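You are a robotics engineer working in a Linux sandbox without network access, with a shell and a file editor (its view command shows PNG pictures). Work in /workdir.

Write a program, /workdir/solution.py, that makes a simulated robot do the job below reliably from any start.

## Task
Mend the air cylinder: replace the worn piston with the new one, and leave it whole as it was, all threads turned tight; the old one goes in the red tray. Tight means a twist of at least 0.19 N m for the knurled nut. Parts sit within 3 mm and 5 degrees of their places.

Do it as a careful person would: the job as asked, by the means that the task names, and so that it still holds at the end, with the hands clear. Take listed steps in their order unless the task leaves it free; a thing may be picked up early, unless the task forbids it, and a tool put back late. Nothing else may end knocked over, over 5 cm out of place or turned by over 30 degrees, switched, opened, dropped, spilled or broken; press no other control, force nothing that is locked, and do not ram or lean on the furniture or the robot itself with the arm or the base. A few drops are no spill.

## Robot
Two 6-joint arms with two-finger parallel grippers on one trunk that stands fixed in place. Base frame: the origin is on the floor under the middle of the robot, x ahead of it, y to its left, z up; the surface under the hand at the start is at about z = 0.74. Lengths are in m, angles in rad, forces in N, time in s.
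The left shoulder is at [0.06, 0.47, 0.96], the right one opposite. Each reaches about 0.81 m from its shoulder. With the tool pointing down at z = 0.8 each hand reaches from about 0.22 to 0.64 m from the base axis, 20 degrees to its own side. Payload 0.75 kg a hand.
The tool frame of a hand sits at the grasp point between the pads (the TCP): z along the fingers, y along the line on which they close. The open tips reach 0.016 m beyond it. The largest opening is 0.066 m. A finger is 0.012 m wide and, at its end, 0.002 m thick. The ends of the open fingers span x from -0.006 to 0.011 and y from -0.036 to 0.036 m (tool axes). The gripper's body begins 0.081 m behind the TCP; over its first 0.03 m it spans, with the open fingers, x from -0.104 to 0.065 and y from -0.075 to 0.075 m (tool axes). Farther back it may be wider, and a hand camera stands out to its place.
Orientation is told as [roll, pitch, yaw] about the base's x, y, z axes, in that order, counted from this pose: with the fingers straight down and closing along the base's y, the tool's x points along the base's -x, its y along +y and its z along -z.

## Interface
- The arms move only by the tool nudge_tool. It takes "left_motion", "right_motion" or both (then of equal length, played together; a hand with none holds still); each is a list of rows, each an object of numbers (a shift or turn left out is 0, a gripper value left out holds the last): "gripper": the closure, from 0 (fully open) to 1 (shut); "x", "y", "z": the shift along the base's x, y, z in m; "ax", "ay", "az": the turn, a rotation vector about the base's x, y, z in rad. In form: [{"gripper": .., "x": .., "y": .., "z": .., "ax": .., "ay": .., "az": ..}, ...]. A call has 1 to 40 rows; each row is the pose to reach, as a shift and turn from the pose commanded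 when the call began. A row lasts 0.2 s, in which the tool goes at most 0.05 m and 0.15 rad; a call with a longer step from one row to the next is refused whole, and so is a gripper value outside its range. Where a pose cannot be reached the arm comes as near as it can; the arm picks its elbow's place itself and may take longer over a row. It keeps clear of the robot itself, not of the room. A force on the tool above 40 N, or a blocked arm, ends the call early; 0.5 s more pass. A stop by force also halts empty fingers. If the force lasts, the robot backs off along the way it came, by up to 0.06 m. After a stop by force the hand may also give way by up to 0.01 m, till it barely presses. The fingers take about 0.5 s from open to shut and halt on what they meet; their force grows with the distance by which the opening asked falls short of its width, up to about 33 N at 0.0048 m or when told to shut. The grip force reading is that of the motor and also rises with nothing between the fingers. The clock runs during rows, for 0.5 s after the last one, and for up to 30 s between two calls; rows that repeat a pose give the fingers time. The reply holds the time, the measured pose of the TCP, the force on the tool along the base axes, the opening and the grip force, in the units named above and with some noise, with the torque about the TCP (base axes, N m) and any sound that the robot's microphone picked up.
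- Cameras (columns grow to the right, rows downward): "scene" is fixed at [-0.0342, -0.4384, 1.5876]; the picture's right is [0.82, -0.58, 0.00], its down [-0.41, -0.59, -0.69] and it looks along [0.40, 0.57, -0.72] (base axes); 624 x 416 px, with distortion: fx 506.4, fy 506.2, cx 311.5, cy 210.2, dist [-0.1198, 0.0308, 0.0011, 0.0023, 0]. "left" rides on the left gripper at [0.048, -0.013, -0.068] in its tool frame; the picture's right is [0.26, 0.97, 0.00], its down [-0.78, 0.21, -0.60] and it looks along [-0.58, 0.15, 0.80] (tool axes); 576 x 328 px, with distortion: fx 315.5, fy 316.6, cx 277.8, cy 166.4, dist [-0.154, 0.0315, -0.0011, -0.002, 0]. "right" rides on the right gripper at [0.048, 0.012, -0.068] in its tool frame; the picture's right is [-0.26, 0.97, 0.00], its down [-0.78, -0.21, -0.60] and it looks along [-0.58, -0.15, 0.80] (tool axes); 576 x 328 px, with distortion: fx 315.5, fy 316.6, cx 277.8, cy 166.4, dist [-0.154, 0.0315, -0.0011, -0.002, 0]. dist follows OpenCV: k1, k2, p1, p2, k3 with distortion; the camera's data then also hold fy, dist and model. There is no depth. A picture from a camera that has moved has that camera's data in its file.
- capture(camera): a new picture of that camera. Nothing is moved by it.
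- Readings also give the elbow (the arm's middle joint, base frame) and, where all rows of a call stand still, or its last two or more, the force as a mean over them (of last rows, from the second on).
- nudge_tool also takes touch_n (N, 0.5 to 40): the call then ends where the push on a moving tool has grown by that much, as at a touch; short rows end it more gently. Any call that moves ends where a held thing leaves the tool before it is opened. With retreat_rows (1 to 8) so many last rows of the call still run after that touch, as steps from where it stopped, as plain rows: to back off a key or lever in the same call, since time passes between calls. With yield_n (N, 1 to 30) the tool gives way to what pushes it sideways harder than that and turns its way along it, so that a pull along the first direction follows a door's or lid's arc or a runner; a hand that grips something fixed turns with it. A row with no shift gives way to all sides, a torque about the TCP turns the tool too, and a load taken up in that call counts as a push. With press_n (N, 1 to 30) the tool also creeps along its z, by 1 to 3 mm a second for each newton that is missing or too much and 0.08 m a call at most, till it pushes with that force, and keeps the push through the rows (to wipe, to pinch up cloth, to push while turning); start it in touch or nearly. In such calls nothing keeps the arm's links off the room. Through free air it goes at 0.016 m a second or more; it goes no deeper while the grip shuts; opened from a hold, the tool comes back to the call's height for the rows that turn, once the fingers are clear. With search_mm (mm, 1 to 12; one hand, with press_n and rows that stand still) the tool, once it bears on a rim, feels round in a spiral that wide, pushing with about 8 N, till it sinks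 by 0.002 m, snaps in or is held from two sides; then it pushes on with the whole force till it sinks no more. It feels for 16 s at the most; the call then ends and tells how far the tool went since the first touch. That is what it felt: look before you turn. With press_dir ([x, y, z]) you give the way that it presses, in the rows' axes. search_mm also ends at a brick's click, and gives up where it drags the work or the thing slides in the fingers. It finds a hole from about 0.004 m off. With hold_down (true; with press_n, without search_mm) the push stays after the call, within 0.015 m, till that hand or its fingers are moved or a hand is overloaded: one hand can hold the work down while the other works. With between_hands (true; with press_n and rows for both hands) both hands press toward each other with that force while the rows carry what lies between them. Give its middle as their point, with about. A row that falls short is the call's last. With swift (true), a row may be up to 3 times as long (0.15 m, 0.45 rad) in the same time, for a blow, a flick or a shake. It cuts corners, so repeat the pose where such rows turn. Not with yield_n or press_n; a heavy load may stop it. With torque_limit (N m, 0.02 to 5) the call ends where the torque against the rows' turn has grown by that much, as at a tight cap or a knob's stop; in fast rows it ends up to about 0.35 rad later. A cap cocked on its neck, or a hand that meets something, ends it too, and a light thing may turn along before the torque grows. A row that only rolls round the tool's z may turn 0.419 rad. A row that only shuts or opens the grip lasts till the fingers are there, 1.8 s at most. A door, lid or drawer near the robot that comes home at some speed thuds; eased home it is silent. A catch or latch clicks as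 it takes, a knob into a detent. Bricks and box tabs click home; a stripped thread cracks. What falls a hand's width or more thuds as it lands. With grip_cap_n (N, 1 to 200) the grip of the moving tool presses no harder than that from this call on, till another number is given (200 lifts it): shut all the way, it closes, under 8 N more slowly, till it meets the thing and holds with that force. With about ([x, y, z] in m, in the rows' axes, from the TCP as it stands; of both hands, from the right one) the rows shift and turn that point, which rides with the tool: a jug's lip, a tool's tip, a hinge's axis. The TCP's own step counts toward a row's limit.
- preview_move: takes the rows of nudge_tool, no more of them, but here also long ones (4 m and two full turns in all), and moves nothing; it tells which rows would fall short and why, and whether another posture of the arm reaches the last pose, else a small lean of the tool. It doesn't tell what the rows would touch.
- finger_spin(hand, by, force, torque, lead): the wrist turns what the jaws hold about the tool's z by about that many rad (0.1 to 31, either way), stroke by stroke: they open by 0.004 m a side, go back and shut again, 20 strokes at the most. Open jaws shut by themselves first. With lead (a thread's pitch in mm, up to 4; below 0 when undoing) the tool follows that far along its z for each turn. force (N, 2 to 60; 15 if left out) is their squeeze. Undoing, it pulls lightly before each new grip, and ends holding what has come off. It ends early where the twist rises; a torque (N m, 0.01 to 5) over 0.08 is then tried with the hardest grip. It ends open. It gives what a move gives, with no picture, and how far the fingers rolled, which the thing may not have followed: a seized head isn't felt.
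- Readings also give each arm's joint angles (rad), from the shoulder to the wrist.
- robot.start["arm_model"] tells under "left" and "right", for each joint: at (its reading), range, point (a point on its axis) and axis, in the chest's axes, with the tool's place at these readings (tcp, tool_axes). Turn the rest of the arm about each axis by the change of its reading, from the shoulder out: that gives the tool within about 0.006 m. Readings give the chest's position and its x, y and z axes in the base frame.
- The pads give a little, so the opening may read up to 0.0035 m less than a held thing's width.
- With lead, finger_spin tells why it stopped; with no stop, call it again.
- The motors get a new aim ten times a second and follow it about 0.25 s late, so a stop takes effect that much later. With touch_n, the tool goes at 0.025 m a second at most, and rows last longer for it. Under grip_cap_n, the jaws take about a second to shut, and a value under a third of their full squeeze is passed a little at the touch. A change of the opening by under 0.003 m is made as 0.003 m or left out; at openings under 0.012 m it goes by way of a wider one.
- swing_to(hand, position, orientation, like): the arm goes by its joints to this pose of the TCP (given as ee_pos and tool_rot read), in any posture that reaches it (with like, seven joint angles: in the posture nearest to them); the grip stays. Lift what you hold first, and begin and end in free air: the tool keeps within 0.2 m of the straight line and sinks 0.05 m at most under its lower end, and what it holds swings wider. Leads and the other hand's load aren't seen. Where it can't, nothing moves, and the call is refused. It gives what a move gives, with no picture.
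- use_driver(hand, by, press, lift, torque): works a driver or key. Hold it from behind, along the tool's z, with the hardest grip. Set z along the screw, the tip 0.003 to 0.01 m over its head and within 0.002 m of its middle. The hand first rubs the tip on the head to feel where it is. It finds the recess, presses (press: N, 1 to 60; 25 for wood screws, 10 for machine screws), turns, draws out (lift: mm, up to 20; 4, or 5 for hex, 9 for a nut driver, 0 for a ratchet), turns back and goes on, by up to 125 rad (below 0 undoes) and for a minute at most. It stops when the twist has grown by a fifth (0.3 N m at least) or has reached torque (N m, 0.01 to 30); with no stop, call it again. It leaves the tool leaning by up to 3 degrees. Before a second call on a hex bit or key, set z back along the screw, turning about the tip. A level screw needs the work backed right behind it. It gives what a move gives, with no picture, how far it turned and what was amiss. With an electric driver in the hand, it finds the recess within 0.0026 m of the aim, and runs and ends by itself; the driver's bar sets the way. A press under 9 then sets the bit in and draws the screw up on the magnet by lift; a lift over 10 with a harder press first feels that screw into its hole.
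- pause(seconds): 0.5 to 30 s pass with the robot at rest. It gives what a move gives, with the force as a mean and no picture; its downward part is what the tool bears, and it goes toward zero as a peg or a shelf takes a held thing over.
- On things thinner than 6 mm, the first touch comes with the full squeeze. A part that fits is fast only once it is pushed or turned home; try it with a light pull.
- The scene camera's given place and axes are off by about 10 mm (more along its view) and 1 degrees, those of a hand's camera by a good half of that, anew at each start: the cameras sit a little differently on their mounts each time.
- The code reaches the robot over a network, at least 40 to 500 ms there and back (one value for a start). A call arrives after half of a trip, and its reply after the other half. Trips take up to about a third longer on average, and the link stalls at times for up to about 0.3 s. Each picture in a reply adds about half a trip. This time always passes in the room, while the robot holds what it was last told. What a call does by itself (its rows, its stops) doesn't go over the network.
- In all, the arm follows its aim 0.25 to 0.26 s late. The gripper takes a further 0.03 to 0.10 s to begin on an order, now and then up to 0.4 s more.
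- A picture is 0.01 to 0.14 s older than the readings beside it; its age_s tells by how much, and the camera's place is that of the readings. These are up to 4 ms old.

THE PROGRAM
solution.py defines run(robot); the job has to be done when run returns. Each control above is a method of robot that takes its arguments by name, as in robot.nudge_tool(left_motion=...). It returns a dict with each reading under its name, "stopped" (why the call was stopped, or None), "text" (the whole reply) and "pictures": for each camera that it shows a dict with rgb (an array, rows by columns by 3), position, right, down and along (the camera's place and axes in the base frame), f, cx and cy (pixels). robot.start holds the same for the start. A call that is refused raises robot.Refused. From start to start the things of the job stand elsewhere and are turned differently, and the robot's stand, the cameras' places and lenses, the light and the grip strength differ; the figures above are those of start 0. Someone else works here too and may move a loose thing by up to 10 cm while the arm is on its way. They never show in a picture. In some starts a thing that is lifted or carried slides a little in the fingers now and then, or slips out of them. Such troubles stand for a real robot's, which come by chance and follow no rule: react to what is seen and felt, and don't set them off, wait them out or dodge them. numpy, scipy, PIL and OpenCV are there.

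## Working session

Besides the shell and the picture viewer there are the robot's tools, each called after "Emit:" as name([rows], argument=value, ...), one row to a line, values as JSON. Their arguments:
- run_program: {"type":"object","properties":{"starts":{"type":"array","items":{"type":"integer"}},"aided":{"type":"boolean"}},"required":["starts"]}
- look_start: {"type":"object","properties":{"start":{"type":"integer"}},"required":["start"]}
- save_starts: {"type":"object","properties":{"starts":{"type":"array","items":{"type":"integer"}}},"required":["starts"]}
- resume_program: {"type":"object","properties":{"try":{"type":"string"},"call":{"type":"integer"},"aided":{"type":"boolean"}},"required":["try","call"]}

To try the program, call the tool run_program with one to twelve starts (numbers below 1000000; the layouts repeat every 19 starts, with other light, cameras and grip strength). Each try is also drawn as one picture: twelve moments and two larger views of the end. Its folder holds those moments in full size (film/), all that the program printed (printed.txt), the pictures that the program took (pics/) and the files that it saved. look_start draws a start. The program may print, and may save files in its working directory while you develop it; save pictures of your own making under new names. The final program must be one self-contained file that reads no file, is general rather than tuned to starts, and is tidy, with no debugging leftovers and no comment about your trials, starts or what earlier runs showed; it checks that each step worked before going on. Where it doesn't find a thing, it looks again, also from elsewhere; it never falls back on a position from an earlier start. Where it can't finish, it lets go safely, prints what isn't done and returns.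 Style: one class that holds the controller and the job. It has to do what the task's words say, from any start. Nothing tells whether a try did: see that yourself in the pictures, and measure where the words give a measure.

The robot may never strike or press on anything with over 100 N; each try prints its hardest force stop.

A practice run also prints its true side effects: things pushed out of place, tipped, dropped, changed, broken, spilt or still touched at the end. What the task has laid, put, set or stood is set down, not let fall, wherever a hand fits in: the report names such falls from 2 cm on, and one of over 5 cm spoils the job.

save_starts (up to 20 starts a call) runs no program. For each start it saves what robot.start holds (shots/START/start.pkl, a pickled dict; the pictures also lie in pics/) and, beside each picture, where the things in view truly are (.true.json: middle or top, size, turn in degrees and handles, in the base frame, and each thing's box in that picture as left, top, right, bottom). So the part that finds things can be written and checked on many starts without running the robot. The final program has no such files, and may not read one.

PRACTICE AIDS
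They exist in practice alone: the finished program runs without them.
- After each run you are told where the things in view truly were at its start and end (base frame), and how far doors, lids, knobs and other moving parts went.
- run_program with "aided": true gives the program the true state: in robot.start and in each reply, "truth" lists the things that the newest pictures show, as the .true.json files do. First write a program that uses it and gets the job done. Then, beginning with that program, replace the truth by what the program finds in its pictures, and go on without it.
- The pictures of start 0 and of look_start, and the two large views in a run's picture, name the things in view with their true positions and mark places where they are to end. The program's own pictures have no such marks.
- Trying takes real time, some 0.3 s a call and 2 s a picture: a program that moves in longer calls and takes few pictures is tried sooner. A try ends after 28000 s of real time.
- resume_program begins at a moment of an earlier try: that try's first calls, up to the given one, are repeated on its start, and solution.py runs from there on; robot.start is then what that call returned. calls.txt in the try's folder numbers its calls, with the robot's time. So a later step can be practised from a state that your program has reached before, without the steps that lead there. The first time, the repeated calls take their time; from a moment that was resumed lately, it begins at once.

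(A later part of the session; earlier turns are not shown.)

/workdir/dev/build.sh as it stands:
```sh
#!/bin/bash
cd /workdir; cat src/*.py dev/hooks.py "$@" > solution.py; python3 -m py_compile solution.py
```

```bash
cd /workdir && cat src/e_job.py | tail -c +28900
```

```text
e

        self.persist(attempt, "move the " + part.name)

    def align(self, hand, height):
        """Hold the part upright this far above its seat, after a fresh look at both."""
        part = self.arms[hand].part
        self.sight_cylinder(self.measure_grip(hand))
        if tilt_of(self.carrying(hand, raised(self.cylinder @ part.seat, height)) @ self.arms[hand].grip) > 0.1:
            raise RuntimeError("the %s has tilted in the fingers" % part.name)
        self.move(hand, self.carrying(hand, raised(self.cylinder @ part.seat, height)), speed=0.04)

    def pass_rim(self, hand, rim, depth, wiggle):
        """Lower the held part past a rim that it may catch on, this far above its seat; feel round if it does."""
        part = self.arms[hand].part
        target = raised(self.cylinder @ part.seat, rim - depth)
        for attempt in range(3):
            if attempt:
                self.move(hand, self.carrying(hand, raised(target, depth + 0.008)), speed=0.04)
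                self.align(hand, rim + 0.004)
            self.move(hand, self.carrying(hand, target), speed=0.02)
            for size in (0.0, 0.5 * wiggle, wiggle):
                if size:
                    circle_round = [target @ frame(size * heading(angle), turn(12 * size * np.sin(1.5 * angle) * UP))
                                    for angle in np.linspace(0, 4 * np.pi, 25)]
                    self.follow(hand, [self.carrying(hand, pose) for pose in circle_round + [target]])
                if part.pose[2, 3] < target[2, 3] + depth - 0.0035:
                    return
        raise RuntimeError("the %s does not go in" % part.name)

    # ------------------------------------------------------------------------------ the nuts

    def nut_height(self, nut):
        return float(np.clip(nut.pose[2, 3] - self.cylinder[2, 3], 0, THREAD))

    def side_way(self, hand, swing=0.0):
        """The tool's poses, turned by swing, with the held nut just over its stud and beside the cylinder."""
        over = raised(self.cylinder @ self.arms[hand].part.seat, STUD_TOP + 0.007)
        beside = shifted(over, (0, np.copysign(0.068, over[1, 3] - self.cylinder[1, 3]), 0.012))
        return [self.carrying(hand, pose, self.outward(hand, pose[:3, 3]) + swing) for pose in (over, beside)]

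    def embracing(self, hand, nut):
        """The tool's pose with the fingers centred on a nut that sits on its stud, and the wrist wound as it is."""
        nut.pose = raised(self.cylinder @ nut.seat, self.nut_height(nut))
        lean = self.lean_at(hand, nut, nut.pose, True)
        pose = gripping(nut, tool_pose(UP, self.outward(hand, nut.pose[:3, 3]), lean)[:3, :3], aside=0.0)
        pose = raised(pose, max(0.005 + 0.008 * lean - self.nut_height(nut), 0))
        return pose @ frame(axes=turn((self.arms[hand].angles[5] - self.solve(hand, pose)[5]) * UP))

    def settle(self, hand, goal):
        """Go to a pose, and correct for what is missed."""
        for _ in range(3):
            miss = self.true_pose(hand)[:3, 3] - goal[:3, 3]
            if norm(miss[:2]) < 0.002 and abs(miss[2]) < 0.0028:
                return
            self.move(hand, goal, speed=0.04)

    def stroke(self, hand, nut, start, end, push=0.0, **options):
        """Wind the wrist back to start above a nut, clear of the piston rod, then grip and roll to end."""
        above = self.reachable(hand, raised(self.embracing(hand, nut), 0.017))
        self.move(hand, above, speed=0.08, opening=STROKE_OPENING)
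        if not self.roll(hand, start):
            raise RuntimeError("the %s wrist was held up" % hand)
        self.settle(hand, self.embracing(hand, nut))
        self.roll(hand, end, opening=0.0, rise=0.6 * LEAD * (start - end) - push, **options)
        if not self.holds(hand, nut):
            raise RuntimeError("the fingers came off a nut")
        nut.pose = raised(nut.pose, LEAD * (start - self.arms[hand].angles[5]))

    def unscrew(self, hand, nut):
        """Turn a nut till a light pull lifts it; it ends gripped."""
        for _ in range(12):
            self.stroke(hand, nut, SWEEP, -SWEEP)
            if self.nut_height(nut) > THREAD - 0.0003:
                before = self.true_pose(hand)
                self.rise(hand, 0.015, 0.04)
                lifted = self.true_pose(hand)[2, 3] - before[2, 3]
                if lifted > 0.0065 and self.reading[hand + "_ft_force"][2] > -10:
                    nut.pose = raised(self.cylinder @ nut.seat, THREAD + lifted)
                    return
                self.move(hand, before, speed=0.04)
        raise RuntimeError("a nut does not come off")

    def run_on(self, hand, nut):
        """Set the held nut on its stud and run it down to just above the head."""
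        arm, seat = self.arms[hand], self.cylinder @ nut.seat
        self.travel(hand, self.side_way(hand)[1])
        self.sight_cylinder(self.measure_grip(hand))
        self.move(hand, self.side_way(hand)[0], speed=0.06)
        self.align(hand, STUD_TOP + 0.006)
        self.pass_rim(hand, STUD_TOP, STUD_TOP - THREAD + 0.001, 0.002)
        arm.part, nut.pose = None, raised(seat, THREAD)
        for count in range(8):
            half = min((self.nut_height(nut) - 0.0005) / LEAD / 2, SWEEP)
            if half > 0.3:
                self.stroke(hand, nut, -half, half, push=0.004 * (count == 0), torque_limit=0.2)
        self.rise(hand, 0.05, opening=STROKE_OPENING)

    def twist(self, hand):
        """The twist that the wrist exerts, from its motor and from how far it lags behind its command."""
        arm = self.arms[hand]
        return ((arm.command[5] - arm.sag[5] - arm.angles[5]) * STIFFNESS[5] + self.reading[hand + "_ft_torque"][2]) / 2

    def tighten(self, nut, twist):
        """Turn a nut till it resists with this twist, or the grip slips at a high one; notes how far it gave."""
        self.fit(nut, self.run_on)
        hand = self.trip_to_look(nut).hand
        arm, nut.gave = self.arms[hand], 0.0
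        for _ in range(8):
            self.stroke(hand, nut, -1.0, -1.0)
            felt = [0.0]
            while arm.command[5] < 1.0:
                step = 0.08 if felt[-1] > 0.08 or nut.gave < 0.2 else 0.2
                self.roll(hand, arm.command[5] + step)
                nut.gave += step
                felt.append(self.twist(hand))
                if felt[-1] >= twist or (max(felt) > ENOUGH and np.argmax(felt) < len(felt) - 4):
                    self.roll(hand, arm.angles[5])
                    self.rise(hand, 0.05, opening=STROKE_OPENING)
                    return True
        raise RuntimeError("a nut does not get tight")

    # ------------------------------------------------------------------------------ the job

    def survey(self):
        for hand in HANDS:
            self.anchor(hand)
            for _ in range(3):
                if self.calibrate_camera(hand):
                    break
                self.roll(hand, self.arms[hand].angles[5] + 0.4, opening=FULL_OPENING)
            self.park(hand)
        self.find_cylinder()
        sides = []
        for hand, side in zip(HANDS, (0.22, -0.2)):
            self.travel(hand, self.view_pose(hand, np.r_[self.cylinder[:2, 3] + (-0.02, side), TABLE], 0.28))
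            sides.append(self.look(hand))
            self.note_bench(sides[-1])
            self.park(hand)
        views = self.overview()
        for view in views:
            spread = [0.02, 0.02, 0.012, 0.015, 0.015, 0.03]
            fit = fit_standing(view, self.cylinder_shapes(), [self.cylinder], 30, spread)
            if fit.score > 0.55 and fit.count > 200:
                self.corrections[view.camera] = self.cylinder @ inverse(fit.place)
                view.pose = self.corrections[view.camera] @ view.pose
                self.note_bench(view)
        self.find_tray(views + sides)
        for view in chain(sides, views, self.sweep(self.cylinder[:3, 3], 0.2)):
            self.new.pose = self.scan(view, self.new, stances=1)
            if self.new.pose is not None:
                break
        else:
            raise RuntimeError("the new piston is not to be found")
        self.reserve_places()

    def reserve_places(self):
        """Think through the ways of head and pistons, so that no nut is put where one of them has to stand."""
        poses = [part.pose for part in self.parts]
        for part, plan in ((self.head, self.trip_aside), (self.worn, self.trip_home),
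                           (self.new, self.trip_home), (self.head, self.trip_home)):
            with suppress(RuntimeError):
                trip = plan(part)
                self.reserved.append((part.shapes, trip.place))
                part.pose = trip.place if plan == self.trip_aside else self.home(part)
        for part, pose in zip(self.parts, poses):
            part.pose = pose

    def take_off(self, part):
        self.bring(part, self.trip_aside, lambda: on_bench(part))

    def remove_nuts(self):
        left = list(self.nuts)
        while left:
            left.sort(key=lambda nut: self.arms[self.trip_to_look(nut).hand].parked)
            self.take_off(left.pop(0))

    def remove_head(self):
        self.take_off(self.head)
        self.reserved = []

    def in_tray(self):
        if not on_bench(self.worn):
            return False
        self.find_tray(self.overview())
        return (np.abs(apply(inverse(self.tray), self.worn.pose[:3, 3])[:2]) < TRAY_SIZE[:2] / 2 - 0.03).all()

    def lay_in_tray(self, hand, part):
        for _ in range(4):
            tray = self.tray
            self.travel(hand, self.carrying(hand, raised(tray, TRAY_SIZE[2] + 0.03)))
            self.find_tray([self.measure_grip(hand)] + self.overview())
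            if apart(tray, self.tray) < 0.012:
                break
        if tilt_of(self.carrying(hand, self.tray) @ self.arms[hand].grip) > 0.2:
            raise RuntimeError("the tray is out of the %s arm's reach" % hand)
        self.set_down(hand, self.home(part), self.outward(hand, self.tray[:3, 3]), 0.012)

    def remove_piston(self):
        self.bring(self.worn, self.trip_home, self.in_tray, self.lay_in_tray)

    def lower_piston(self, hand, part):
        seat, rim = self.cylinder @ part.seat, MOUTH_TOP - BORE_FLOOR
        self.travel(hand, self.carrying(hand, raised(seat, part.draw)))
        self.align(hand, rim + 0.014)
        self.align(hand, rim + 0.006)
        self.pass_rim(hand, rim, 0.012, 0.005)
        self.pass_rim(hand, 0.008, 0.011, 0.003)
        self.release(hand)

    def lower_head(self, hand, part):
        self.travel(hand, self.carrying(hand, raised(self.cylinder, part.draw + 0.005)))
        self.align(hand, ROD_TOP - part.foot + 0.006)
        self.pass_rim(hand, ROD_TOP - part.foot, 0.012, 0.004)
        self.align(hand, STUD_TOP - part.foot + 0.006)
        self.pass_rim(hand, STUD_TOP - part.foot, 0.01, 0.004)
        self.pass_rim(hand, 0.007, 0.01, 0.002)
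        self.release(hand)

    def fit(self, part, place):
        self.bring(part, self.trip_home, lambda: self.height_on_seat(part) < 0.003, place)

    def fit_piston(self):
        self.fit(self.new, self.lower_piston)

    def fit_head(self):
        self.fit(self.head, self.lower_head)
        self.head.seated = True

    def fit_nuts(self):
        for nut in self.nuts:
            self.fit(nut, self.run_on)

    def tighten_nuts(self):
        """Crosswise: all snug, then round after round till none gives any more."""
        for count, twist in enumerate((SNUG, TIGHT, TIGHT, TIGHT, TIGHT)):
            for nut in self.nuts:
                self.persist(lambda: self.tighten(nut, twist), "tighten a nut")
            if count > 1 and max(nut.gave for nut in self.nuts) < 0.9:
                return

    def steps(self):
        return [("finding the parts", self.survey), ("taking off the nuts", self.remove_nuts),
                ("lifting off the head", self.remove_head), ("putting the worn piston in the tray", self.remove_piston),
                ("fitting the new piston", self.fit_piston), ("fitting the head", self.fit_head),
                ("running on the nuts", self.fit_nuts), ("tightening the nuts", self.tighten_nuts)]

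    def run(self):
        steps = self.steps()
        try:
            while steps:
                steps[0][1]()
                steps.pop(0)
            print("The cylinder is mended.")
        except RuntimeError as trouble:
            print("Stopped because %s. Not done: %s." % (trouble, ", ".join(name for name, _ in steps)))
            self.recover()
        for hand in HANDS:
            with suppress(RuntimeError):
                self.park(hand)


def run(robot):
    CylinderRepair(robot).run()
```

```bash
cd /workdir && dev/build.sh dev/full.py && cp -r src dev/src_v8 && cat dev/full.py && cat dev/hooks.py | head -80
```

```text
def run(robot):
    j=Dev(robot); j.truth=robot.start.get('truth')
    with suppress(Abort): j.run()
    log('END',j.n,j.reading['clock'])

import sys, pickle, time, os, traceback, copy
np.set_printoptions(precision=4,suppress=True,linewidth=220)
_LOG=open('dev.log','w',buffering=1)
def log(*a): print(*a,file=_LOG)
def mm(v): return np.round(np.asarray(v)*1e3,1)
def overlay(view,items,name,sc=2):
    im=cv2.resize((255*(view.image.clip(0,255)/255.)**.75).astype(np.uint8),None,fx=sc,fy=sc,interpolation=cv2.INTER_CUBIC)
    for (shapes,pose),col in zip(items,((0,255,0),(255,0,255),(0,255,255),(255,255,0))*3):
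        e=visible_edges(view,shapes,pose,[i for i in items if i[0] is not shapes])
        for p in project(view,apply(pose,e[:,:3])): cv2.circle(im,tuple(np.round((p+.5)*sc-.5).astype(int).tolist()),1,col,-1)
    cv2.imwrite(name,im[...,::-1])
_fs=fit_standing; _fe=fit_edges; _ft=fit_tray; FITS=[]; EFITS=[]
def fit_standing(*a,**k):
    f=_fs(*a,**k); FITS.append((round(float(f.score),2),f.count)); return f
def fit_edges(*a,**k):
    f=_fe(*a,**k); EFITS.append(f); return f
TN={'nut':'knurled nut','head':'cylinder head'}
def refresh(s):
    for p in s.parts:
        fresh=make_part(p.name,{'nut':NUT,'head':HEAD,'worn piston':WORN_PISTON}.get(p.name,PISTON),p.seat[:3,3])
        vars(p).update({k:v for k,v in vars(fresh).items() if k not in('pose','seated','dropped','searches') or not hasattr(p,k)})
    s.reserved=[((HEAD if len(q)>2 else PISTON)['shapes'],p) for q,p in s.reserved]
    if s.bench.any(): s.inland=cv2.distanceTransform(cv2.fillConvexPoly(np.zeros(s.bench.shape,np.uint8),cv2.convexHull(cv2.findNonZero(cv2.morphologyEx(s.bench.astype(np.uint8),cv2.MORPH_OPEN,np.ones((9,9))))),1),cv2.DIST_L2,5)*CELL
    for a in s.arms.values(): a.setbacks=getattr(a,'setbacks',0)
    for a in s.arms.values(): a.limits[0,2]=STRAIGHT_ELBOW
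class Abort(Exception): pass
class Dev(CylinderRepair):
    n=0; truth=None; shift=None; depth=0
    def call(self,name,**k):
        try: rep=super().call(name,**k)
        except RuntimeError as e: self.n+=1; log('!! REFUSED',name,e); raise
        self.n+=1
        if self.reading['clock']>self.maxclock: log('!! ABORT clock'); raise Abort()
        if rep.get('truth'): self.truth=rep['truth']
        extra=[l for l in rep['text'].split('\n') if not l.startswith(('clock','left_','right_','chest','left joints','right joints','taken','stops so far'))]
        if extra: log('!! #%d t=%s'%(self.n,rep.get('clock')),name,'|',' / '.join(extra)[:230])
        return rep
    def look(self,camera):
        v=super().look(camera); v.n=self.n
        d={k:x for k,x in vars(v).items() if k not in('image','maps')}
        os.makedirs('caps',exist_ok=True); cv2.imwrite('caps/%04d_%s.png'%(self.n,camera),v.image.round().clip(0,255).astype(np.uint8)[...,::-1])
        d['free']=np.packbits(d['free']); d['truth']=self.truth; d['cyl']=self.cylinder
        d['parts']=[(p.pose,p.seated) for p in self.parts]; d['grips']={h:(a.grip if a.part else None) for h,a in self.arms.items()}
        if camera in HANDS: d['tool']=self.true_pose(camera); d['opening']=self.opening(camera)
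        pickle.dump(d,open('caps/%04d_%s.pkl'%(self.n,camera),'wb'))
        return v
    def show(self,h,tag='',ref=None):
        a=self.arms[h]; P=self.true_pose(h); r=self.reading
        ref=np.zeros(3) if ref is None else ref
        log('  #%d'%self.n,h[0],tag,'pos',*mm(P[:3,3]-ref),'| tilt %.2f'%tilt_of(P),'q7 %.2f'%a.angles[5],'| lag',*mm(a.command-self.holding_command(h,a.angles)).round().astype(int),'| F',*r[h+'_ft_force'],'Mz',r[h+'_ft_torque'][2],'| open',r[h+'_opening'],r[h+'_finger_force'])
    def vs(self,part,pose=None):
        pose=part.pose if pose is None else pose
        if not self.truth or self.cylinder is None: return ''
        if self.shift is None:
            t=[t for t in self.truth if t['name']=='cylinder head' and 'centre' in t]
            if not t: return ''
            self.shift=np.r_[np.array(t[0]['centre'][:2])-self.cylinder[:2,3],0]
        c=apply(pose,(0,0,{'nut':.0085,'head':.001}.get(part.name,.0625)))+self.shift
        t=[t for t in self.truth if t['name']==TN.get(part.name,part.name) and 'centre' in t]
        if not t: return 'truth ?'
        t=min(t,key=lambda t:norm(t['centre']-c)); return 'err %s tilt %.1f/%s'%(mm(c-t['centre']),np.degrees(np.arccos(np.clip(pose[2,2],-1,1))),t['tilt'])
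    def rel(self,pose): return None if pose is None else mm(pose[:3,3]-self.cylinder[:3,3])
    def calibrate_camera(self,h):
        EFITS.clear(); r=super().calibrate_camera(h); log('cam',h,round(max(f.score for f in EFITS),2)); return r
    def sight_cylinder(self,view,search=False):
        EFITS.clear(); e=inverse(view.pose)@self.cylinder; r=super().sight_cylinder(view,search)
        f=max(EFITS+[no_fit(e)],key=merit); log('  #%d'%self.n,'sight',view.camera,r,'%.2f'%f.score,f.count,*mm(offset_of(inverse(e)@f.pose))); return r
    def fit_near(self,view,part):
        FITS.clear(); p=super().fit_near(view,part); log(' #%d'%self.n,'near',part.name,FITS,self.rel(p),self.vs(part,p) if p is not None else 'NONE '+self.vs(part)); return p
    def scan(self,view,part,wrong=(),stances=3):
        FITS.clear(); p=super().scan(view,part,wrong,stances); log(' #%d'%self.n,'scan',view.camera,part.name,FITS,self.rel(p),self.vs(part,p) if p is not None else ''); return p
    def find_tray(self,views):
        super().find_tray(views); log(' #%d'%self.n,'tray',self.rel(self.tray),round(np.degrees(bearing(self.tray[:3,0]))),[(np.round(np.array(t['centre'])-self.cylinder[:3,3]-self.shift,3),t['yaw']) for t in self.truth or [] if t['name']=='red tray' and 'centre' in t and self.shift is not None][:1])
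    def locate(self,part,plan):
        t=super().locate(part,plan); log(' #%d'%self.n,'located',part.name,t.hand,'lean %.2f'%t.lean,'home' if t.home else self.rel(t.place)); self.dump('l%d'%self.n); return t
    def measure_grip(self,h):
        EFITS.clear(); a=self.arms[h]; g=a.grip; v=super().measure_grip(h); f=max(EFITS,key=merit)
        log('  #%d'%self.n,'grip',a.part.name,'%.2f'%f.score,f.count,len(EFITS),'contact',mm(apply(a.grip,a.part.contact*UP)),'axis',a.grip[:2,2].round(3),'at',self.rel(a.part.pose),self.vs(a.part),'F',self.reading[h+'_ft_force']); return v
    def stroke(self,h,nut,s,e,**o):
```

Emit:
run_program(starts=[102,121,118,132,131,116,120,130,128,127,114,115], aided=true)

```text
start 102: the program ran to its end; ended at 1728 s after 851 calls; force stops 0; side effects: none; picture: runs/034_start102/film.png
truly, at the start (base frame, m): new piston middle [0.336, 0.238, 0.802], turned 59.0 degrees; cylinder head middle [0.426, 0.04, 0.839], turned -90.0 degrees; knurled nut middle [0.388, 0.078, 0.846], turned -90.0 degrees; knurled nut middle [0.464, 0.078, 0.846], turned -90.0 degrees; knurled nut middle [0.388, 0.002, 0.846], turned -90.0 degrees; knurled nut middle [0.464, 0.002, 0.846], turned -90.0 degrees; worn piston middle [0.426, 0.04, 0.832], turned -90.0 degrees; red tray top [0.542, 0.246, 0.744], turned -58.0 degrees
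truly, at the end (base frame, m): new piston middle [0.426, 0.04, 0.832], turned 45.0 degrees; cylinder head middle [0.426, 0.039, 0.839], turned -90.0 degrees; knurled nut middle [0.388, 0.078, 0.846], turned -115.0 degrees; knurled nut middle [0.464, 0.078, 0.846], turned -142.0 degrees; knurled nut middle [0.464, 0.002, 0.846], turned -165.0 degrees; worn piston middle [0.551, 0.216, 0.806], turned -68.0 degrees; red tray top [0.542, 0.245, 0.744], turned -58.0 degrees; black lead middle [0.388, 0.44, 0.743]; black plug middle [0.512, 0.415, 0.746], turned -90.0 degrees; red tray middle [0.542, 0.245, 0.755], turned -58.0 degrees
The cylinder is mended.

start 121: the program ran to its end; ended at 1863 s after 848 calls; force stops 0; side effects: none; picture: runs/034_start121/film.png
truly, at the start (base frame, m): new piston middle [0.336, 0.238, 0.802], turned 59.0 degrees; cylinder head middle [0.426, 0.04, 0.839], turned -90.0 degrees; knurled nut middle [0.388, 0.078, 0.846], turned -90.0 degrees; knurled nut middle [0.464, 0.078, 0.846], turned -90.0 degrees; knurled nut middle [0.388, 0.002, 0.846], turned -90.0 degrees; knurled nut middle [0.464, 0.002, 0.846], turned -90.0 degrees; worn piston middle [0.426, 0.04, 0.832], turned -90.0 degrees; red tray top [0.542, 0.246, 0.744], turned -58.0 degrees; red tray middle [0.542, 0.246, 0.755], turned -58.0 degrees; black lead middle [0.388, 0.44, 0.743]; black plug middle [0.512, 0.415, 0.746], turned -90.0 degrees; black plug middle [0.512, 0.465, 0.746], turned -90.0 degrees; black lead middle [0.388, 0.54, 0.743]; black plug middle [0.512, 0.515, 0.746], turned -90.0 degrees
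truly, at the end (base frame, m): new piston middle [0.426, 0.04, 0.832], turned 49.0 degrees; cylinder head middle [0.427, 0.039, 0.839], turned -90.0 degrees; knurled nut middle [0.388, 0.078, 0.846], turned 5.0 degrees; knurled nut middle [0.464, 0.078, 0.846], turned -79.0 degrees; knurled nut middle [0.464, 0.002, 0.846], turned -179.0 degrees; worn piston middle [0.565, 0.215, 0.806], turned -67.0 degrees; red tray top [0.55, 0.242, 0.744], turned -57.0 degrees; black lead middle [0.388, 0.44, 0.743]; black lead middle [0.388, 0.54, 0.743]; black plug middle [0.512, 0.415, 0.746], turned -90.0 degrees; black plug middle [0.512, 0.465, 0.746], turned -90.0 degrees; black plug middle [0.512, 0.515, 0.746], turned -90.0 degrees; black plug middle [0.512, 0.565, 0.746], turned -90.0 degrees; black plug middle [0.512, 0.614, 0.746], turned -90.0 degrees; red tray middle [0.55, 0.242, 0.755], turned -57.0 degrees
The cylinder is mended.

start 118: the program ran to its end; ended at 2085 s after 873 calls; force stops 0; side effects: none; picture: runs/034_start118/film.png
truly, at the start (base frame, m): new piston middle [0.347, 0.23, 0.802], turned 67.0 degrees; cylinder head middle [0.426, 0.04, 0.839], turned -90.0 degrees; knurled nut middle [0.388, 0.078, 0.846], turned -90.0 degrees; knurled nut middle [0.464, 0.078, 0.846], turned -90.0 degrees; knurled nut middle [0.388, 0.002, 0.846], turned -90.0 degrees; knurled nut middle [0.464, 0.002, 0.846], turned -90.0 degrees; worn piston middle [0.426, 0.04, 0.832], turned -90.0 degrees; red tray top [0.505, 0.247, 0.744], turned -102.0 degrees; red tray middle [0.505, 0.247, 0.755], turned -102.0 degrees; black lead middle [0.388, 0.44, 0.743]; black plug middle [0.512, 0.415, 0.746], turned -90.0 degrees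; black plug middle [0.512, 0.465, 0.746], turned -90.0 degrees; black lead middle [0.388, 0.54, 0.743]
truly, at the end (base frame, m): new piston middle [0.426, 0.04, 0.832], turned 57.0 degrees; cylinder head middle [0.426, 0.039, 0.839], turned -90.0 degrees; knurled nut middle [0.388, 0.078, 0.846], turned -116.0 degrees; knurled nut middle [0.464, 0.078, 0.846], turned -8.0 degrees; knurled nut middle [0.388, 0.002, 0.846], turned 0.0 degrees; knurled nut middle [0.464, 0.002, 0.846], turned -135.0 degrees; worn piston middle [0.506, 0.242, 0.806], turned -68.0 degrees; red tray top [0.505, 0.247, 0.744], turned -102.0 degrees; black lead middle [0.388, 0.44, 0.743]; black plug middle [0.512, 0.465, 0.746], turned -90.0 degrees; black plug middle [0.512, 0.415, 0.746], turned -90.0 degrees; red tray middle [0.505, 0.247, 0.755], turned -102.0 degrees
The cylinder is mended.

start 132: the program ran to its end; ended at 1674 s after 845 calls; force stops 0; side effects: none; picture: runs/034_start132/film.png
truly, at the start (base frame, m): new piston middle [0.573, -0.095, 0.802], turned 171.0 degrees; cylinder head middle [0.426, -0.06, 0.839], turned -90.0 degrees; knurled nut middle [0.388, -0.022, 0.846], turned -90.0 degrees; knurled nut middle [0.464, -0.022, 0.846], turned -90.0 degrees; knurled nut middle [0.388, -0.098, 0.846], turned -90.0 degrees; knurled nut middle [0.464, -0.098, 0.846], turned -90.0 degrees; worn piston middle [0.426, -0.06, 0.832], turned -90.0 degrees; red tray top [0.529, 0.162, 0.744], turned -92.0 degrees; red tray middle [0.529, 0.162, 0.755], turned -92.0 degrees; black lead middle [0.388, 0.34, 0.743]; black plug middle [0.512, 0.315, 0.746], turned -90.0 degrees; black plug middle [0.512, 0.365, 0.746], turned -90.0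 degrees; black lead middle [0.388, 0.44, 0.743]
truly, at the end (base frame, m): new piston middle [0.426, -0.06, 0.832], turned -167.0 degrees; cylinder head middle [0.426, -0.06, 0.839], turned -90.0 degrees; knurled nut middle [0.388, -0.022, 0.846], turned -130.0 degrees; knurled nut middle [0.464, -0.022, 0.846], turned -121.0 degrees; knurled nut middle [0.388, -0.098, 0.846], turned -138.0 degrees; knurled nut middle [0.464, -0.098, 0.846], turned -112.0 degrees; worn piston middle [0.531, 0.162, 0.806], turned -56.0 degrees; red tray top [0.529, 0.162, 0.744], turned -92.0 degrees; black lead middle [0.388, 0.44, 0.743]; black lead middle [0.388, 0.34, 0.743]; black plug middle [0.512, 0.465, 0.746], turned -90.0 degrees; black plug middle [0.512, 0.415, 0.746], turned -90.0 degrees; black plug middle [0.512, 0.514, 0.746], turned -90.0 degrees; black plug middle [0.512, 0.365, 0.746], turned -90.0 degrees; black plug middle [0.512, 0.315, 0.746], turned -90.0 degrees
The cylinder is mended.

start 131: the program ran to its end; ended at 1723 s after 809 calls; force stops 0; side effects: none; picture: runs/034_start131/film.png
truly, at the start (base frame, m): new piston middle [0.509, -0.154, 0.802], turned 157.0 degrees; cylinder head middle [0.376, -0.06, 0.839], turned -90.0 degrees; knurled nut middle [0.338, -0.022, 0.846], turned -90.0 degrees; knurled nut middle [0.414, -0.022, 0.846], turned -90.0 degrees; knurled nut middle [0.338, -0.098, 0.846], turned -90.0 degrees; knurled nut middle [0.414, -0.098, 0.846], turned -90.0 degrees; worn piston middle [0.376, -0.06, 0.832], turned -90.0 degrees; red tray top [0.373, 0.178, 0.744], turned -58.0 degrees; red tray middle [0.373, 0.178, 0.755], turned -58.0 degrees; black lead middle [0.338, 0.34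, 0.743]; black plug middle [0.462, 0.315, 0.746], turned -90.0 degrees; black plug middle [0.462, 0.365, 0.746], turned -90.0 degrees; black plug middle [0.462, 0.415, 0.746], turned -90.0 degrees; black lead middle [0.338, 0.44, 0.743]
truly, at the end (base frame, m): new piston middle [0.376, -0.06, 0.832], turned 174.0 degrees; cylinder head middle [0.376, -0.06, 0.839], turned -89.0 degrees; knurled nut middle [0.338, -0.022, 0.846], turned -124.0 degrees; knurled nut middle [0.414, -0.022, 0.846], turned 14.0 degrees; knurled nut middle [0.338, -0.098, 0.846], turned -120.0 degrees; knurled nut middle [0.414, -0.098, 0.846], turned -108.0 degrees; worn piston middle [0.375, 0.177, 0.806], turned -62.0 degrees; red tray top [0.373, 0.178, 0.744], turned -58.0 degrees; black lead middle [0.338, 0.44, 0.743]; black lead middle [0.338, 0.34, 0.743]; black plug middle [0.462, 0.415, 0.746], turned -90.0 degrees; black plug middle [0.462, 0.465, 0.746], turned -90.0 degrees; black plug middle [0.462, 0.365, 0.746], turned -90.0 degrees; black plug middle [0.462, 0.514, 0.746], turned -90.0 degrees; black plug middle [0.462, 0.315, 0.746], turned -90.0 degrees; red tray middle [0.373, 0.178, 0.755], turned -58.0 degrees
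The cylinder is mended.

start 116: the program ran to its end; ended at 1453 s after 630 calls; force stops 0; side effects: none; picture: runs/034_start116/film.png
truly, at the start (base frame, m): new piston middle [0.51, -0.178, 0.802], turned -157.0 degrees; cylinder head middle [0.376, -0.16, 0.839], turned -90.0 degrees; knurled nut middle [0.338, -0.122, 0.846], turned -90.0 degrees; knurled nut middle [0.414, -0.122, 0.846], turned -90.0 degrees; knurled nut middle [0.338, -0.198, 0.846], turned -90.0 degrees; knurled nut middle [0.414, -0.198, 0.846], turned -90.0 degrees; worn piston middle [0.376, -0.16, 0.832], turned -90.0 degrees; red tray top [0.381, 0.081, 0.744], turned -87.0 degrees; red tray middle [0.381, 0.081, 0.755], turned -87.0 degrees; black lead middle [0.338, 0.24, 0.743]; black plug middle [0.462, 0.215, 0.746], turned -90.0 degrees; black plug middle [0.462, 0.265, 0.746], turned -90.0 degrees; cylinder leaflet middle [0.725, -0.109, 0.873], turned -90.0 degrees; black lead middle [0.338, 0.34, 0.743]
truly, at the end (base frame, m): new piston middle [0.376, -0.16, 0.832], turned -146.0 degrees; cylinder head middle [0.376, -0.16, 0.839], turned -90.0 degrees; knurled nut middle [0.472, -0.104, 0.749], turned 56.0 degrees; knurled nut middle [0.414, -0.122, 0.847], turned 79.0 degrees; knurled nut middle [0.338, -0.198, 0.847], turned -163.0 degrees; knurled nut middle [0.282, -0.038, 0.749], turned -100.0 degrees; worn piston middle [0.382, 0.082, 0.806], turned -75.0 degrees; red tray top [0.381, 0.081, 0.744], turned -87.0 degrees; black lead middle [0.338, 0.34, 0.743]; black plug middle [0.462, 0.414, 0.746], turned -90.0 degrees; black plug middle [0.462, 0.365, 0.746], turned -90.0 degrees; black plug middle [0.462, 0.315, 0.746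], turned -90.0 degrees; black lead middle [0.338, 0.24, 0.743]; black plug middle [0.462, 0.265, 0.746], turned -90.0 degrees; black plug middle [0.462, 0.215, 0.746], turned -90.0 degrees
Stopped because the nut slipped out of the fingers. Not done: running on the nuts, tightening the nuts.

start 120: the program ran to its end; ended at 1758 s after 873 calls; force stops 0; side effects: none; picture: runs/034_start120/film.png
truly, at the start (base frame, m): new piston middle [0.332, 0.175, 0.802], turned -71.0 degrees; cylinder head middle [0.426, -0.01, 0.839], turned -90.0 degrees; knurled nut middle [0.388, 0.028, 0.846], turned -90.0 degrees; knurled nut middle [0.464, 0.028, 0.846], turned -90.0 degrees; knurled nut middle [0.388, -0.048, 0.846], turned -90.0 degrees; knurled nut middle [0.464, -0.048, 0.846], turned -90.0 degrees; worn piston middle [0.426, -0.01, 0.832], turned -90.0 degrees; red tray top [0.489, 0.154, 0.744], turned -92.0 degrees; red tray middle [0.489, 0.154, 0.755], turned -92.0 degrees; black lead middle [0.388, 0.39, 0.743]; black plug middle [0.512, 0.365, 0.746], turned -90.0 degrees; black plug middle [0.512, 0.415, 0.746], turned -90.0 degrees; black lead middle [0.388, 0.49, 0.743]; black plug middle [0.512, 0.465, 0.746], turned -90.0 degrees
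truly, at the end (base frame, m): new piston middle [0.426, -0.01, 0.832], turned -75.0 degrees; cylinder head middle [0.426, -0.01, 0.839], turned -89.0 degrees; knurled nut middle [0.388, 0.028, 0.846], turned -56.0 degrees; knurled nut middle [0.464, 0.028, 0.846], turned 106.0 degrees; knurled nut middle [0.388, -0.048, 0.846], turned -142.0 degrees; knurled nut middle [0.464, -0.048, 0.846], turned -117.0 degrees; worn piston middle [0.491, 0.153, 0.806], turned -74.0 degrees; red tray top [0.489, 0.154, 0.744], turned -92.0 degrees; black lead middle [0.388, 0.39, 0.743]; black lead middle [0.388, 0.49, 0.743]; black plug middle [0.512, 0.415, 0.746], turned -90.0 degrees; black plug middle [0.512, 0.465, 0.746], turned -90.0 degrees; black plug middle [0.512, 0.365, 0.746], turned -90.0 degrees; black plug middle [0.512, 0.515, 0.746], turned -90.0 degrees; black plug middle [0.512, 0.564, 0.746], turned -90.0 degrees
The cylinder is mended.

start 130: the program ran to its end; ended at 1128 s after 461 calls; force stops 4, the hardest at 42 N; side effects: none; picture: runs/034_start130/film.png
truly, at the start (base frame, m): new piston middle [0.346, 0.168, 0.802], turned 25.0 degrees; cylinder head middle [0.426, -0.01, 0.839], turned -90.0 degrees; knurled nut middle [0.388, 0.028, 0.846], turned -90.0 degrees; knurled nut middle [0.464, 0.028, 0.846], turned -90.0 degrees; knurled nut middle [0.388, -0.048, 0.846], turned -90.0 degrees; knurled nut middle [0.464, -0.048, 0.846], turned -90.0 degrees; worn piston middle [0.426, -0.01, 0.832], turned -90.0 degrees; red tray top [0.506, 0.171, 0.744], turned -97.0 degrees; red tray middle [0.506, 0.171, 0.755], turned -97.0 degrees; black lead middle [0.388, 0.39, 0.743]; black plug middle [0.512,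 0.365, 0.746], turned -90.0 degrees; cylinder leaflet middle [0.749, -0.062, 0.873], turned -97.0 degrees
truly, at the end (base frame, m): new piston middle [0.351, 0.167, 0.802], turned 21.0 degrees; cylinder head middle [0.426, -0.01, 0.839], turned -90.0 degrees; knurled nut middle [0.403, 0.247, 0.748], turned 48.0 degrees; knurled nut middle [0.416, -0.154, 0.749], turned -147.0 degrees; knurled nut middle [0.365, -0.133, 0.749], turned -133.0 degrees; red tray top [0.508, 0.298, 0.744], turned -8.0 degrees; black lead middle [0.388, 0.49, 0.743]; black lead middle [0.391, 0.394, 0.743]; red tray middle [0.508, 0.298, 0.755], turned -8.0 degrees
Stopped because the fingers missed the nut. Not done: taking off the nuts, lifting off the head, putting the worn piston in the tray, fitting the new piston, fitting the head, running on the nuts, tightening the nuts.

start 128: the program ran to its end; ended at 1837 s after 827 calls; force stops 0; side effects: none; picture: runs/034_start128/film.png
truly, at the start (base frame, m): new piston middle [0.335, 0.098, 0.802], turned -177.0 degrees; cylinder head middle [0.426, -0.11, 0.839], turned -90.0 degrees; knurled nut middle [0.388, -0.072, 0.846], turned -90.0 degrees; knurled nut middle [0.464, -0.072, 0.846], turned -90.0 degrees; knurled nut middle [0.388, -0.148, 0.846], turned -90.0 degrees; knurled nut middle [0.464, -0.148, 0.846], turned -90.0 degrees; worn piston middle [0.426, -0.11, 0.832], turned -90.0 degrees; red tray top [0.494, 0.057, 0.744], turned -89.0 degrees; black lead middle [0.388, 0.29, 0.743]; red tray middle [0.494, 0.057, 0.755], turned -89.0 degrees; black plug middle [0.512, 0.265, 0.746], turned -90.0 degrees; black plug middle [0.512, 0.315, 0.746], turned -90.0 degrees; black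 lead middle [0.388, 0.39, 0.743]; black plug middle [0.512, 0.365, 0.746], turned -90.0 degrees; black plug middle [0.512, 0.415, 0.746], turned -90.0 degrees
truly, at the end (base frame, m): new piston middle [0.426, -0.11, 0.832], turned 161.0 degrees; cylinder head middle [0.427, -0.109, 0.839], turned -90.0 degrees; knurled nut middle [0.388, -0.072, 0.846], turned -119.0 degrees; knurled nut middle [0.464, -0.072, 0.846], turned -111.0 degrees; knurled nut middle [0.388, -0.148, 0.846], turned -114.0 degrees; knurled nut middle [0.464, -0.148, 0.846], turned -116.0 degrees; worn piston middle [0.476, 0.034, 0.806], turned -87.0 degrees; red tray top [0.496, 0.059, 0.744], turned -89.0 degrees; black lead middle [0.388, 0.39, 0.743]; black lead middle [0.388, 0.29, 0.743]; black plug middle [0.512, 0.464, 0.746], turned -90.0 degrees; black plug middle [0.512, 0.415, 0.746], turned -90.0 degrees; black plug middle [0.512, 0.365, 0.746], turned -90.0 degrees; black plug middle [0.512, 0.315, 0.746], turned -90.0 degrees; black plug middle [0.512, 0.265, 0.746], turned -90.0 degrees
The cylinder is mended.

start 127: the program ran to its end; ended at 1777 s after 828 calls; force stops 0; side effects: none; picture: runs/034_start127/film.png
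truly, at the start (base frame, m): new piston middle [0.336, 0.075, 0.802], turned 49.0 degrees; cylinder head middle [0.426, -0.11, 0.839], turned -90.0 degrees; knurled nut middle [0.388, -0.072, 0.846], turned -90.0 degrees; knurled nut middle [0.464, -0.072, 0.846], turned -90.0 degrees; knurled nut middle [0.388, -0.148, 0.846], turned -90.0 degrees; knurled nut middle [0.464, -0.148, 0.846], turned -90.0 degrees; worn piston middle [0.426, -0.11, 0.832], turned -90.0 degrees; red tray top [0.504, 0.082, 0.744], turned -96.0 degrees; red tray middle [0.504, 0.082, 0.755], turned -96.0 degrees; black lead middle [0.388, 0.29, 0.743]; cylinder leaflet middle [0.767, -0.07, 0.873], turned -106.0 degrees; black plug middle [0.512, 0.265, 0.746], turned -90.0 degrees
truly, at the end (base frame, m): new piston middle [0.426, -0.11, 0.832], turned 24.0 degrees; cylinder head middle [0.426, -0.109, 0.839], turned -90.0 degrees; knurled nut middle [0.388, -0.072, 0.846], turned -138.0 degrees; knurled nut middle [0.464, -0.072, 0.846], turned -118.0 degrees; knurled nut middle [0.388, -0.148, 0.846], turned -144.0 degrees; knurled nut middle [0.464, -0.148, 0.846], turned -117.0 degrees; worn piston middle [0.509, 0.082, 0.806], turned -84.0 degrees; red tray top [0.504, 0.082, 0.744], turned -96.0 degrees; black lead middle [0.388, 0.39, 0.743]; black lead middle [0.388, 0.29, 0.743]; black plug middle [0.512, 0.464, 0.746], turned -90.0 degrees; black plug middle [0.512, 0.415, 0.746], turned -90.0 degrees; black plug middle [0.512, 0.365, 0.746], turned -90.0 degrees; black plug middle [0.512, 0.315, 0.746], turned -90.0 degrees; black plug middle [0.512, 0.265, 0.746], turned -90.0 degrees
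The cylinder is mended.

start 114: the program ran to its end; ended at 1894 s after 873 calls; force stops 0; side effects: none; picture: runs/034_start114/film.png
truly, at the start (base frame, m): new piston middle [0.231, 0.255, 0.802], turned -117.0 degrees; cylinder head middle [0.326, -0.01, 0.839], turned -90.0 degrees; knurled nut middle [0.288, 0.028, 0.846], turned -90.0 degrees; knurled nut middle [0.364, 0.028, 0.846], turned -90.0 degrees; knurled nut middle [0.288, -0.048, 0.846], turned -90.0 degrees; knurled nut middle [0.364, -0.048, 0.846], turned -90.0 degrees; worn piston middle [0.326, -0.01, 0.832], turned -90.0 degrees; red tray top [0.376, 0.187, 0.744], turned -95.0 degrees; red tray middle [0.376, 0.187, 0.755], turned -95.0 degrees; cylinder leaflet middle [0.635, -0.053, 0.873], turned -79.0 degrees; black plug middle [0.412, 0.365, 0.746], turned -90.0 degrees; black lead middle [0.288, 0.39, 0.743]; black plug middle [0.412, 0.415, 0.746], turned -90.0 degrees; black plug middle [0.412, 0.465, 0.746], turned -90.0 degrees; black lead middle [0.288, 0.49, 0.743]; black plug middle [0.412, 0.515, 0.746], turned -90.0 degrees
truly, at the end (base frame, m): new piston middle [0.326, -0.01, 0.832], turned -123.0 degrees; cylinder head middle [0.326, -0.009, 0.839], turned -90.0 degrees; knurled nut middle [0.288, 0.028, 0.846], turned -119.0 degrees; knurled nut middle [0.364, 0.028, 0.846], turned -124.0 degrees; knurled nut middle [0.288, -0.048, 0.846], turned -95.0 degrees; knurled nut middle [0.364, -0.048, 0.846], turned -131.0 degrees; worn piston middle [0.381, 0.189, 0.806], turned -68.0 degrees; red tray top [0.376, 0.187, 0.744], turned -95.0 degrees; black lead middle [0.288, 0.39, 0.743]; black lead middle [0.288, 0.49, 0.743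]; black plug middle [0.412, 0.515, 0.746], turned -90.0 degrees; black plug middle [0.412, 0.564, 0.746], turned -90.0 degrees; red tray middle [0.376, 0.187, 0.755], turned -95.0 degrees
The cylinder is mended.

start 115: the program ran to its end; ended at 1817 s after 878 calls; force stops 0; side effects: none; picture: runs/034_start115/film.png
truly, at the start (base frame, m): new piston middle [0.387, 0.104, 0.802], turned -128.0 degrees; cylinder head middle [0.476, -0.11, 0.839], turned -90.0 degrees; knurled nut middle [0.438, -0.072, 0.846], turned -90.0 degrees; knurled nut middle [0.514, -0.072, 0.846], turned -90.0 degrees; knurled nut middle [0.438, -0.148, 0.846], turned -90.0 degrees; knurled nut middle [0.514, -0.148, 0.846], turned -90.0 degrees; worn piston middle [0.476, -0.11, 0.832], turned -90.0 degrees; red tray top [0.547, 0.096, 0.744], turned -96.0 degrees; red tray middle [0.547, 0.096, 0.755], turned -96.0 degrees; black lead middle [0.438, 0.29, 0.743]; black plug middle [0.562, 0.265, 0.746], turned -90.0 degrees; black lead middle [0.438, 0.39, 0.743]; black plug middle [0.562, 0.315, 0.746], turned -90.0 degrees; black plug middle [0.562, 0.365, 0.746], turned -90.0 degrees
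truly, at the end (base frame, m): new piston middle [0.475, -0.11, 0.832], turned -149.0 degrees; cylinder head middle [0.475, -0.11, 0.839], turned -90.0 degrees; knurled nut middle [0.438, -0.072, 0.846], turned -112.0 degrees; knurled nut middle [0.514, -0.072, 0.846], turned -115.0 degrees; knurled nut middle [0.438, -0.148, 0.846], turned -116.0 degrees; knurled nut middle [0.514, -0.148, 0.846], turned -59.0 degrees; worn piston middle [0.549, 0.095, 0.806], turned -60.0 degrees; red tray top [0.547, 0.095, 0.744], turned -96.0 degrees; black lead middle [0.438, 0.39, 0.743]; black lead middle [0.438, 0.29, 0.743]; black plug middle [0.562, 0.415, 0.746], turned -90.0 degrees; black plug middle [0.562, 0.464, 0.746], turned -90.0 degrees; black plug middle [0.562, 0.365, 0.746], turned -90.0 degrees; black plug middle [0.562, 0.315, 0.746], turned -90.0 degrees; black plug middle [0.562, 0.265, 0.746], turned -90.0 degrees
The cylinder is mended.
```

```bash
cd /workdir; for s in 116 130; do echo "#### $s"; grep '^==\|^!!' runs/034_start$s/dev.log | cut -c1-220; done; for s in 102 121 118 132 131 120 128 127 114 115; do echo "#### $s $(grep -c '^!!' runs/034_start$s/dev.log)"; grep '^!!' runs/034_start$s/dev.log | grep -i recover | cut -c1-160; done
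```

```text
#### 116
== #0 t=0.0 finding the parts cpu 1
== #60 t=133.8 taking off the nuts cpu 26
== #255 t=643.3 lifting off the head cpu 48
== #274 t=683.8 putting the worn piston in the tray cpu 52
== #304 t=743.1 fitting the new piston cpu 56
== #329 t=799.2 fitting the head cpu 59
== #352 t=845.9 running on the nuts cpu 61
!! #459 t=1111.8 nudge_tool | stopped in row 6 (right hand): the held thing left the tool; the commanded pose is now the measured one
!! RECOVER the nut slipped out of the fingers | persist attempt run_on travel cross rise rise move follow follow send
!! RECOVER the nut slipped out of the fingers | run g fit_nuts fit bring persist
#### 130
== #0 t=0.0 finding the parts cpu 0
== #61 t=136.3 taking off the nuts cpu 39
!! #207 t=491.5 nudge_tool | stopped in row 8 (left hand): the force on the tool passed its limit at 40 N (the readings are from after the stop); the commanded pose is now the measured one
!! RECOVER the left arm was held up | persist attempt put_aside set_down set_down move follow follow
!! #215 t=500.5 nudge_tool | stopped in row 8 (left hand): the force on the tool passed its limit at 41 N (the readings are from after the stop); the commanded pose is now the measured one
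!! RECOVER the fingers missed the nut | persist attempt pick
!! RECOVER a pose is out of the left arm's reach | persist attempt locate locate travel cross move follow follow solve
!! RECOVER the fingers missed the nut | persist attempt pick
!! RECOVER the fingers missed the nut | persist attempt pick
!! #329 t=780.7 nudge_tool | left hand out of reach, approached as far as the arm can: row 17 (row 17: the arm can't take that pose from this posture; short by 0.01 m and 0.0 rad)
!! RECOVER the left arm was held up | persist attempt locate locate travel cross move follow follow
!! RECOVER the fingers missed the nut | persist attempt pick
!! RECOVER the fingers missed the nut | persist attempt pick
!! RECOVER the fingers missed the nut | persist attempt pick
!! #435 t=1070.8 nudge_tool | stopped in row 7 (left hand): the force on the tool passed its limit at 42 N (the readings are from after the stop); the commanded pose is now the measured one
!! RECOVER the left arm was held up | persist attempt pick move follow follow
!! #450 t=1107.1 nudge_tool | stopped in row 1 (left hand): the force on the tool passed its limit at 40 N (the readings are from after the stop); the commanded pose is now the measured one
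!! RECOVER the fingers missed the nut | persist attempt pick
!! RECOVER the fingers missed the nut | run g remove_nuts take_off bring persist
#### 102 1
!! RECOVER something is in the way of the head | persist attempt put_aside set_down set_down
#### 121 1
!! RECOVER something is in the way of the head | persist attempt put_aside set_down set_down
#### 118 1
#### 132 0
#### 131 0
#### 120 0
#### 128 3
!! RECOVER the right arm was held up | persist attempt lay_in_tray travel cross move follow follow
#### 127 2
!! RECOVER the new piston slipped out of the fingers | persist attempt lower_piston travel cross rise rise move follow follow send
#### 114 5
!! RECOVER the nut slipped out of the fingers | persist attempt run_on travel cross rise rise move follow follow send
!! RECOVER the right arm was held up | persist attempt locate locate travel cross move follow follow
!! RECOVER a pose is out of the right arm's reach | persist attempt locate locate travel cross rise rise move follow follow solve
#### 115 0
```

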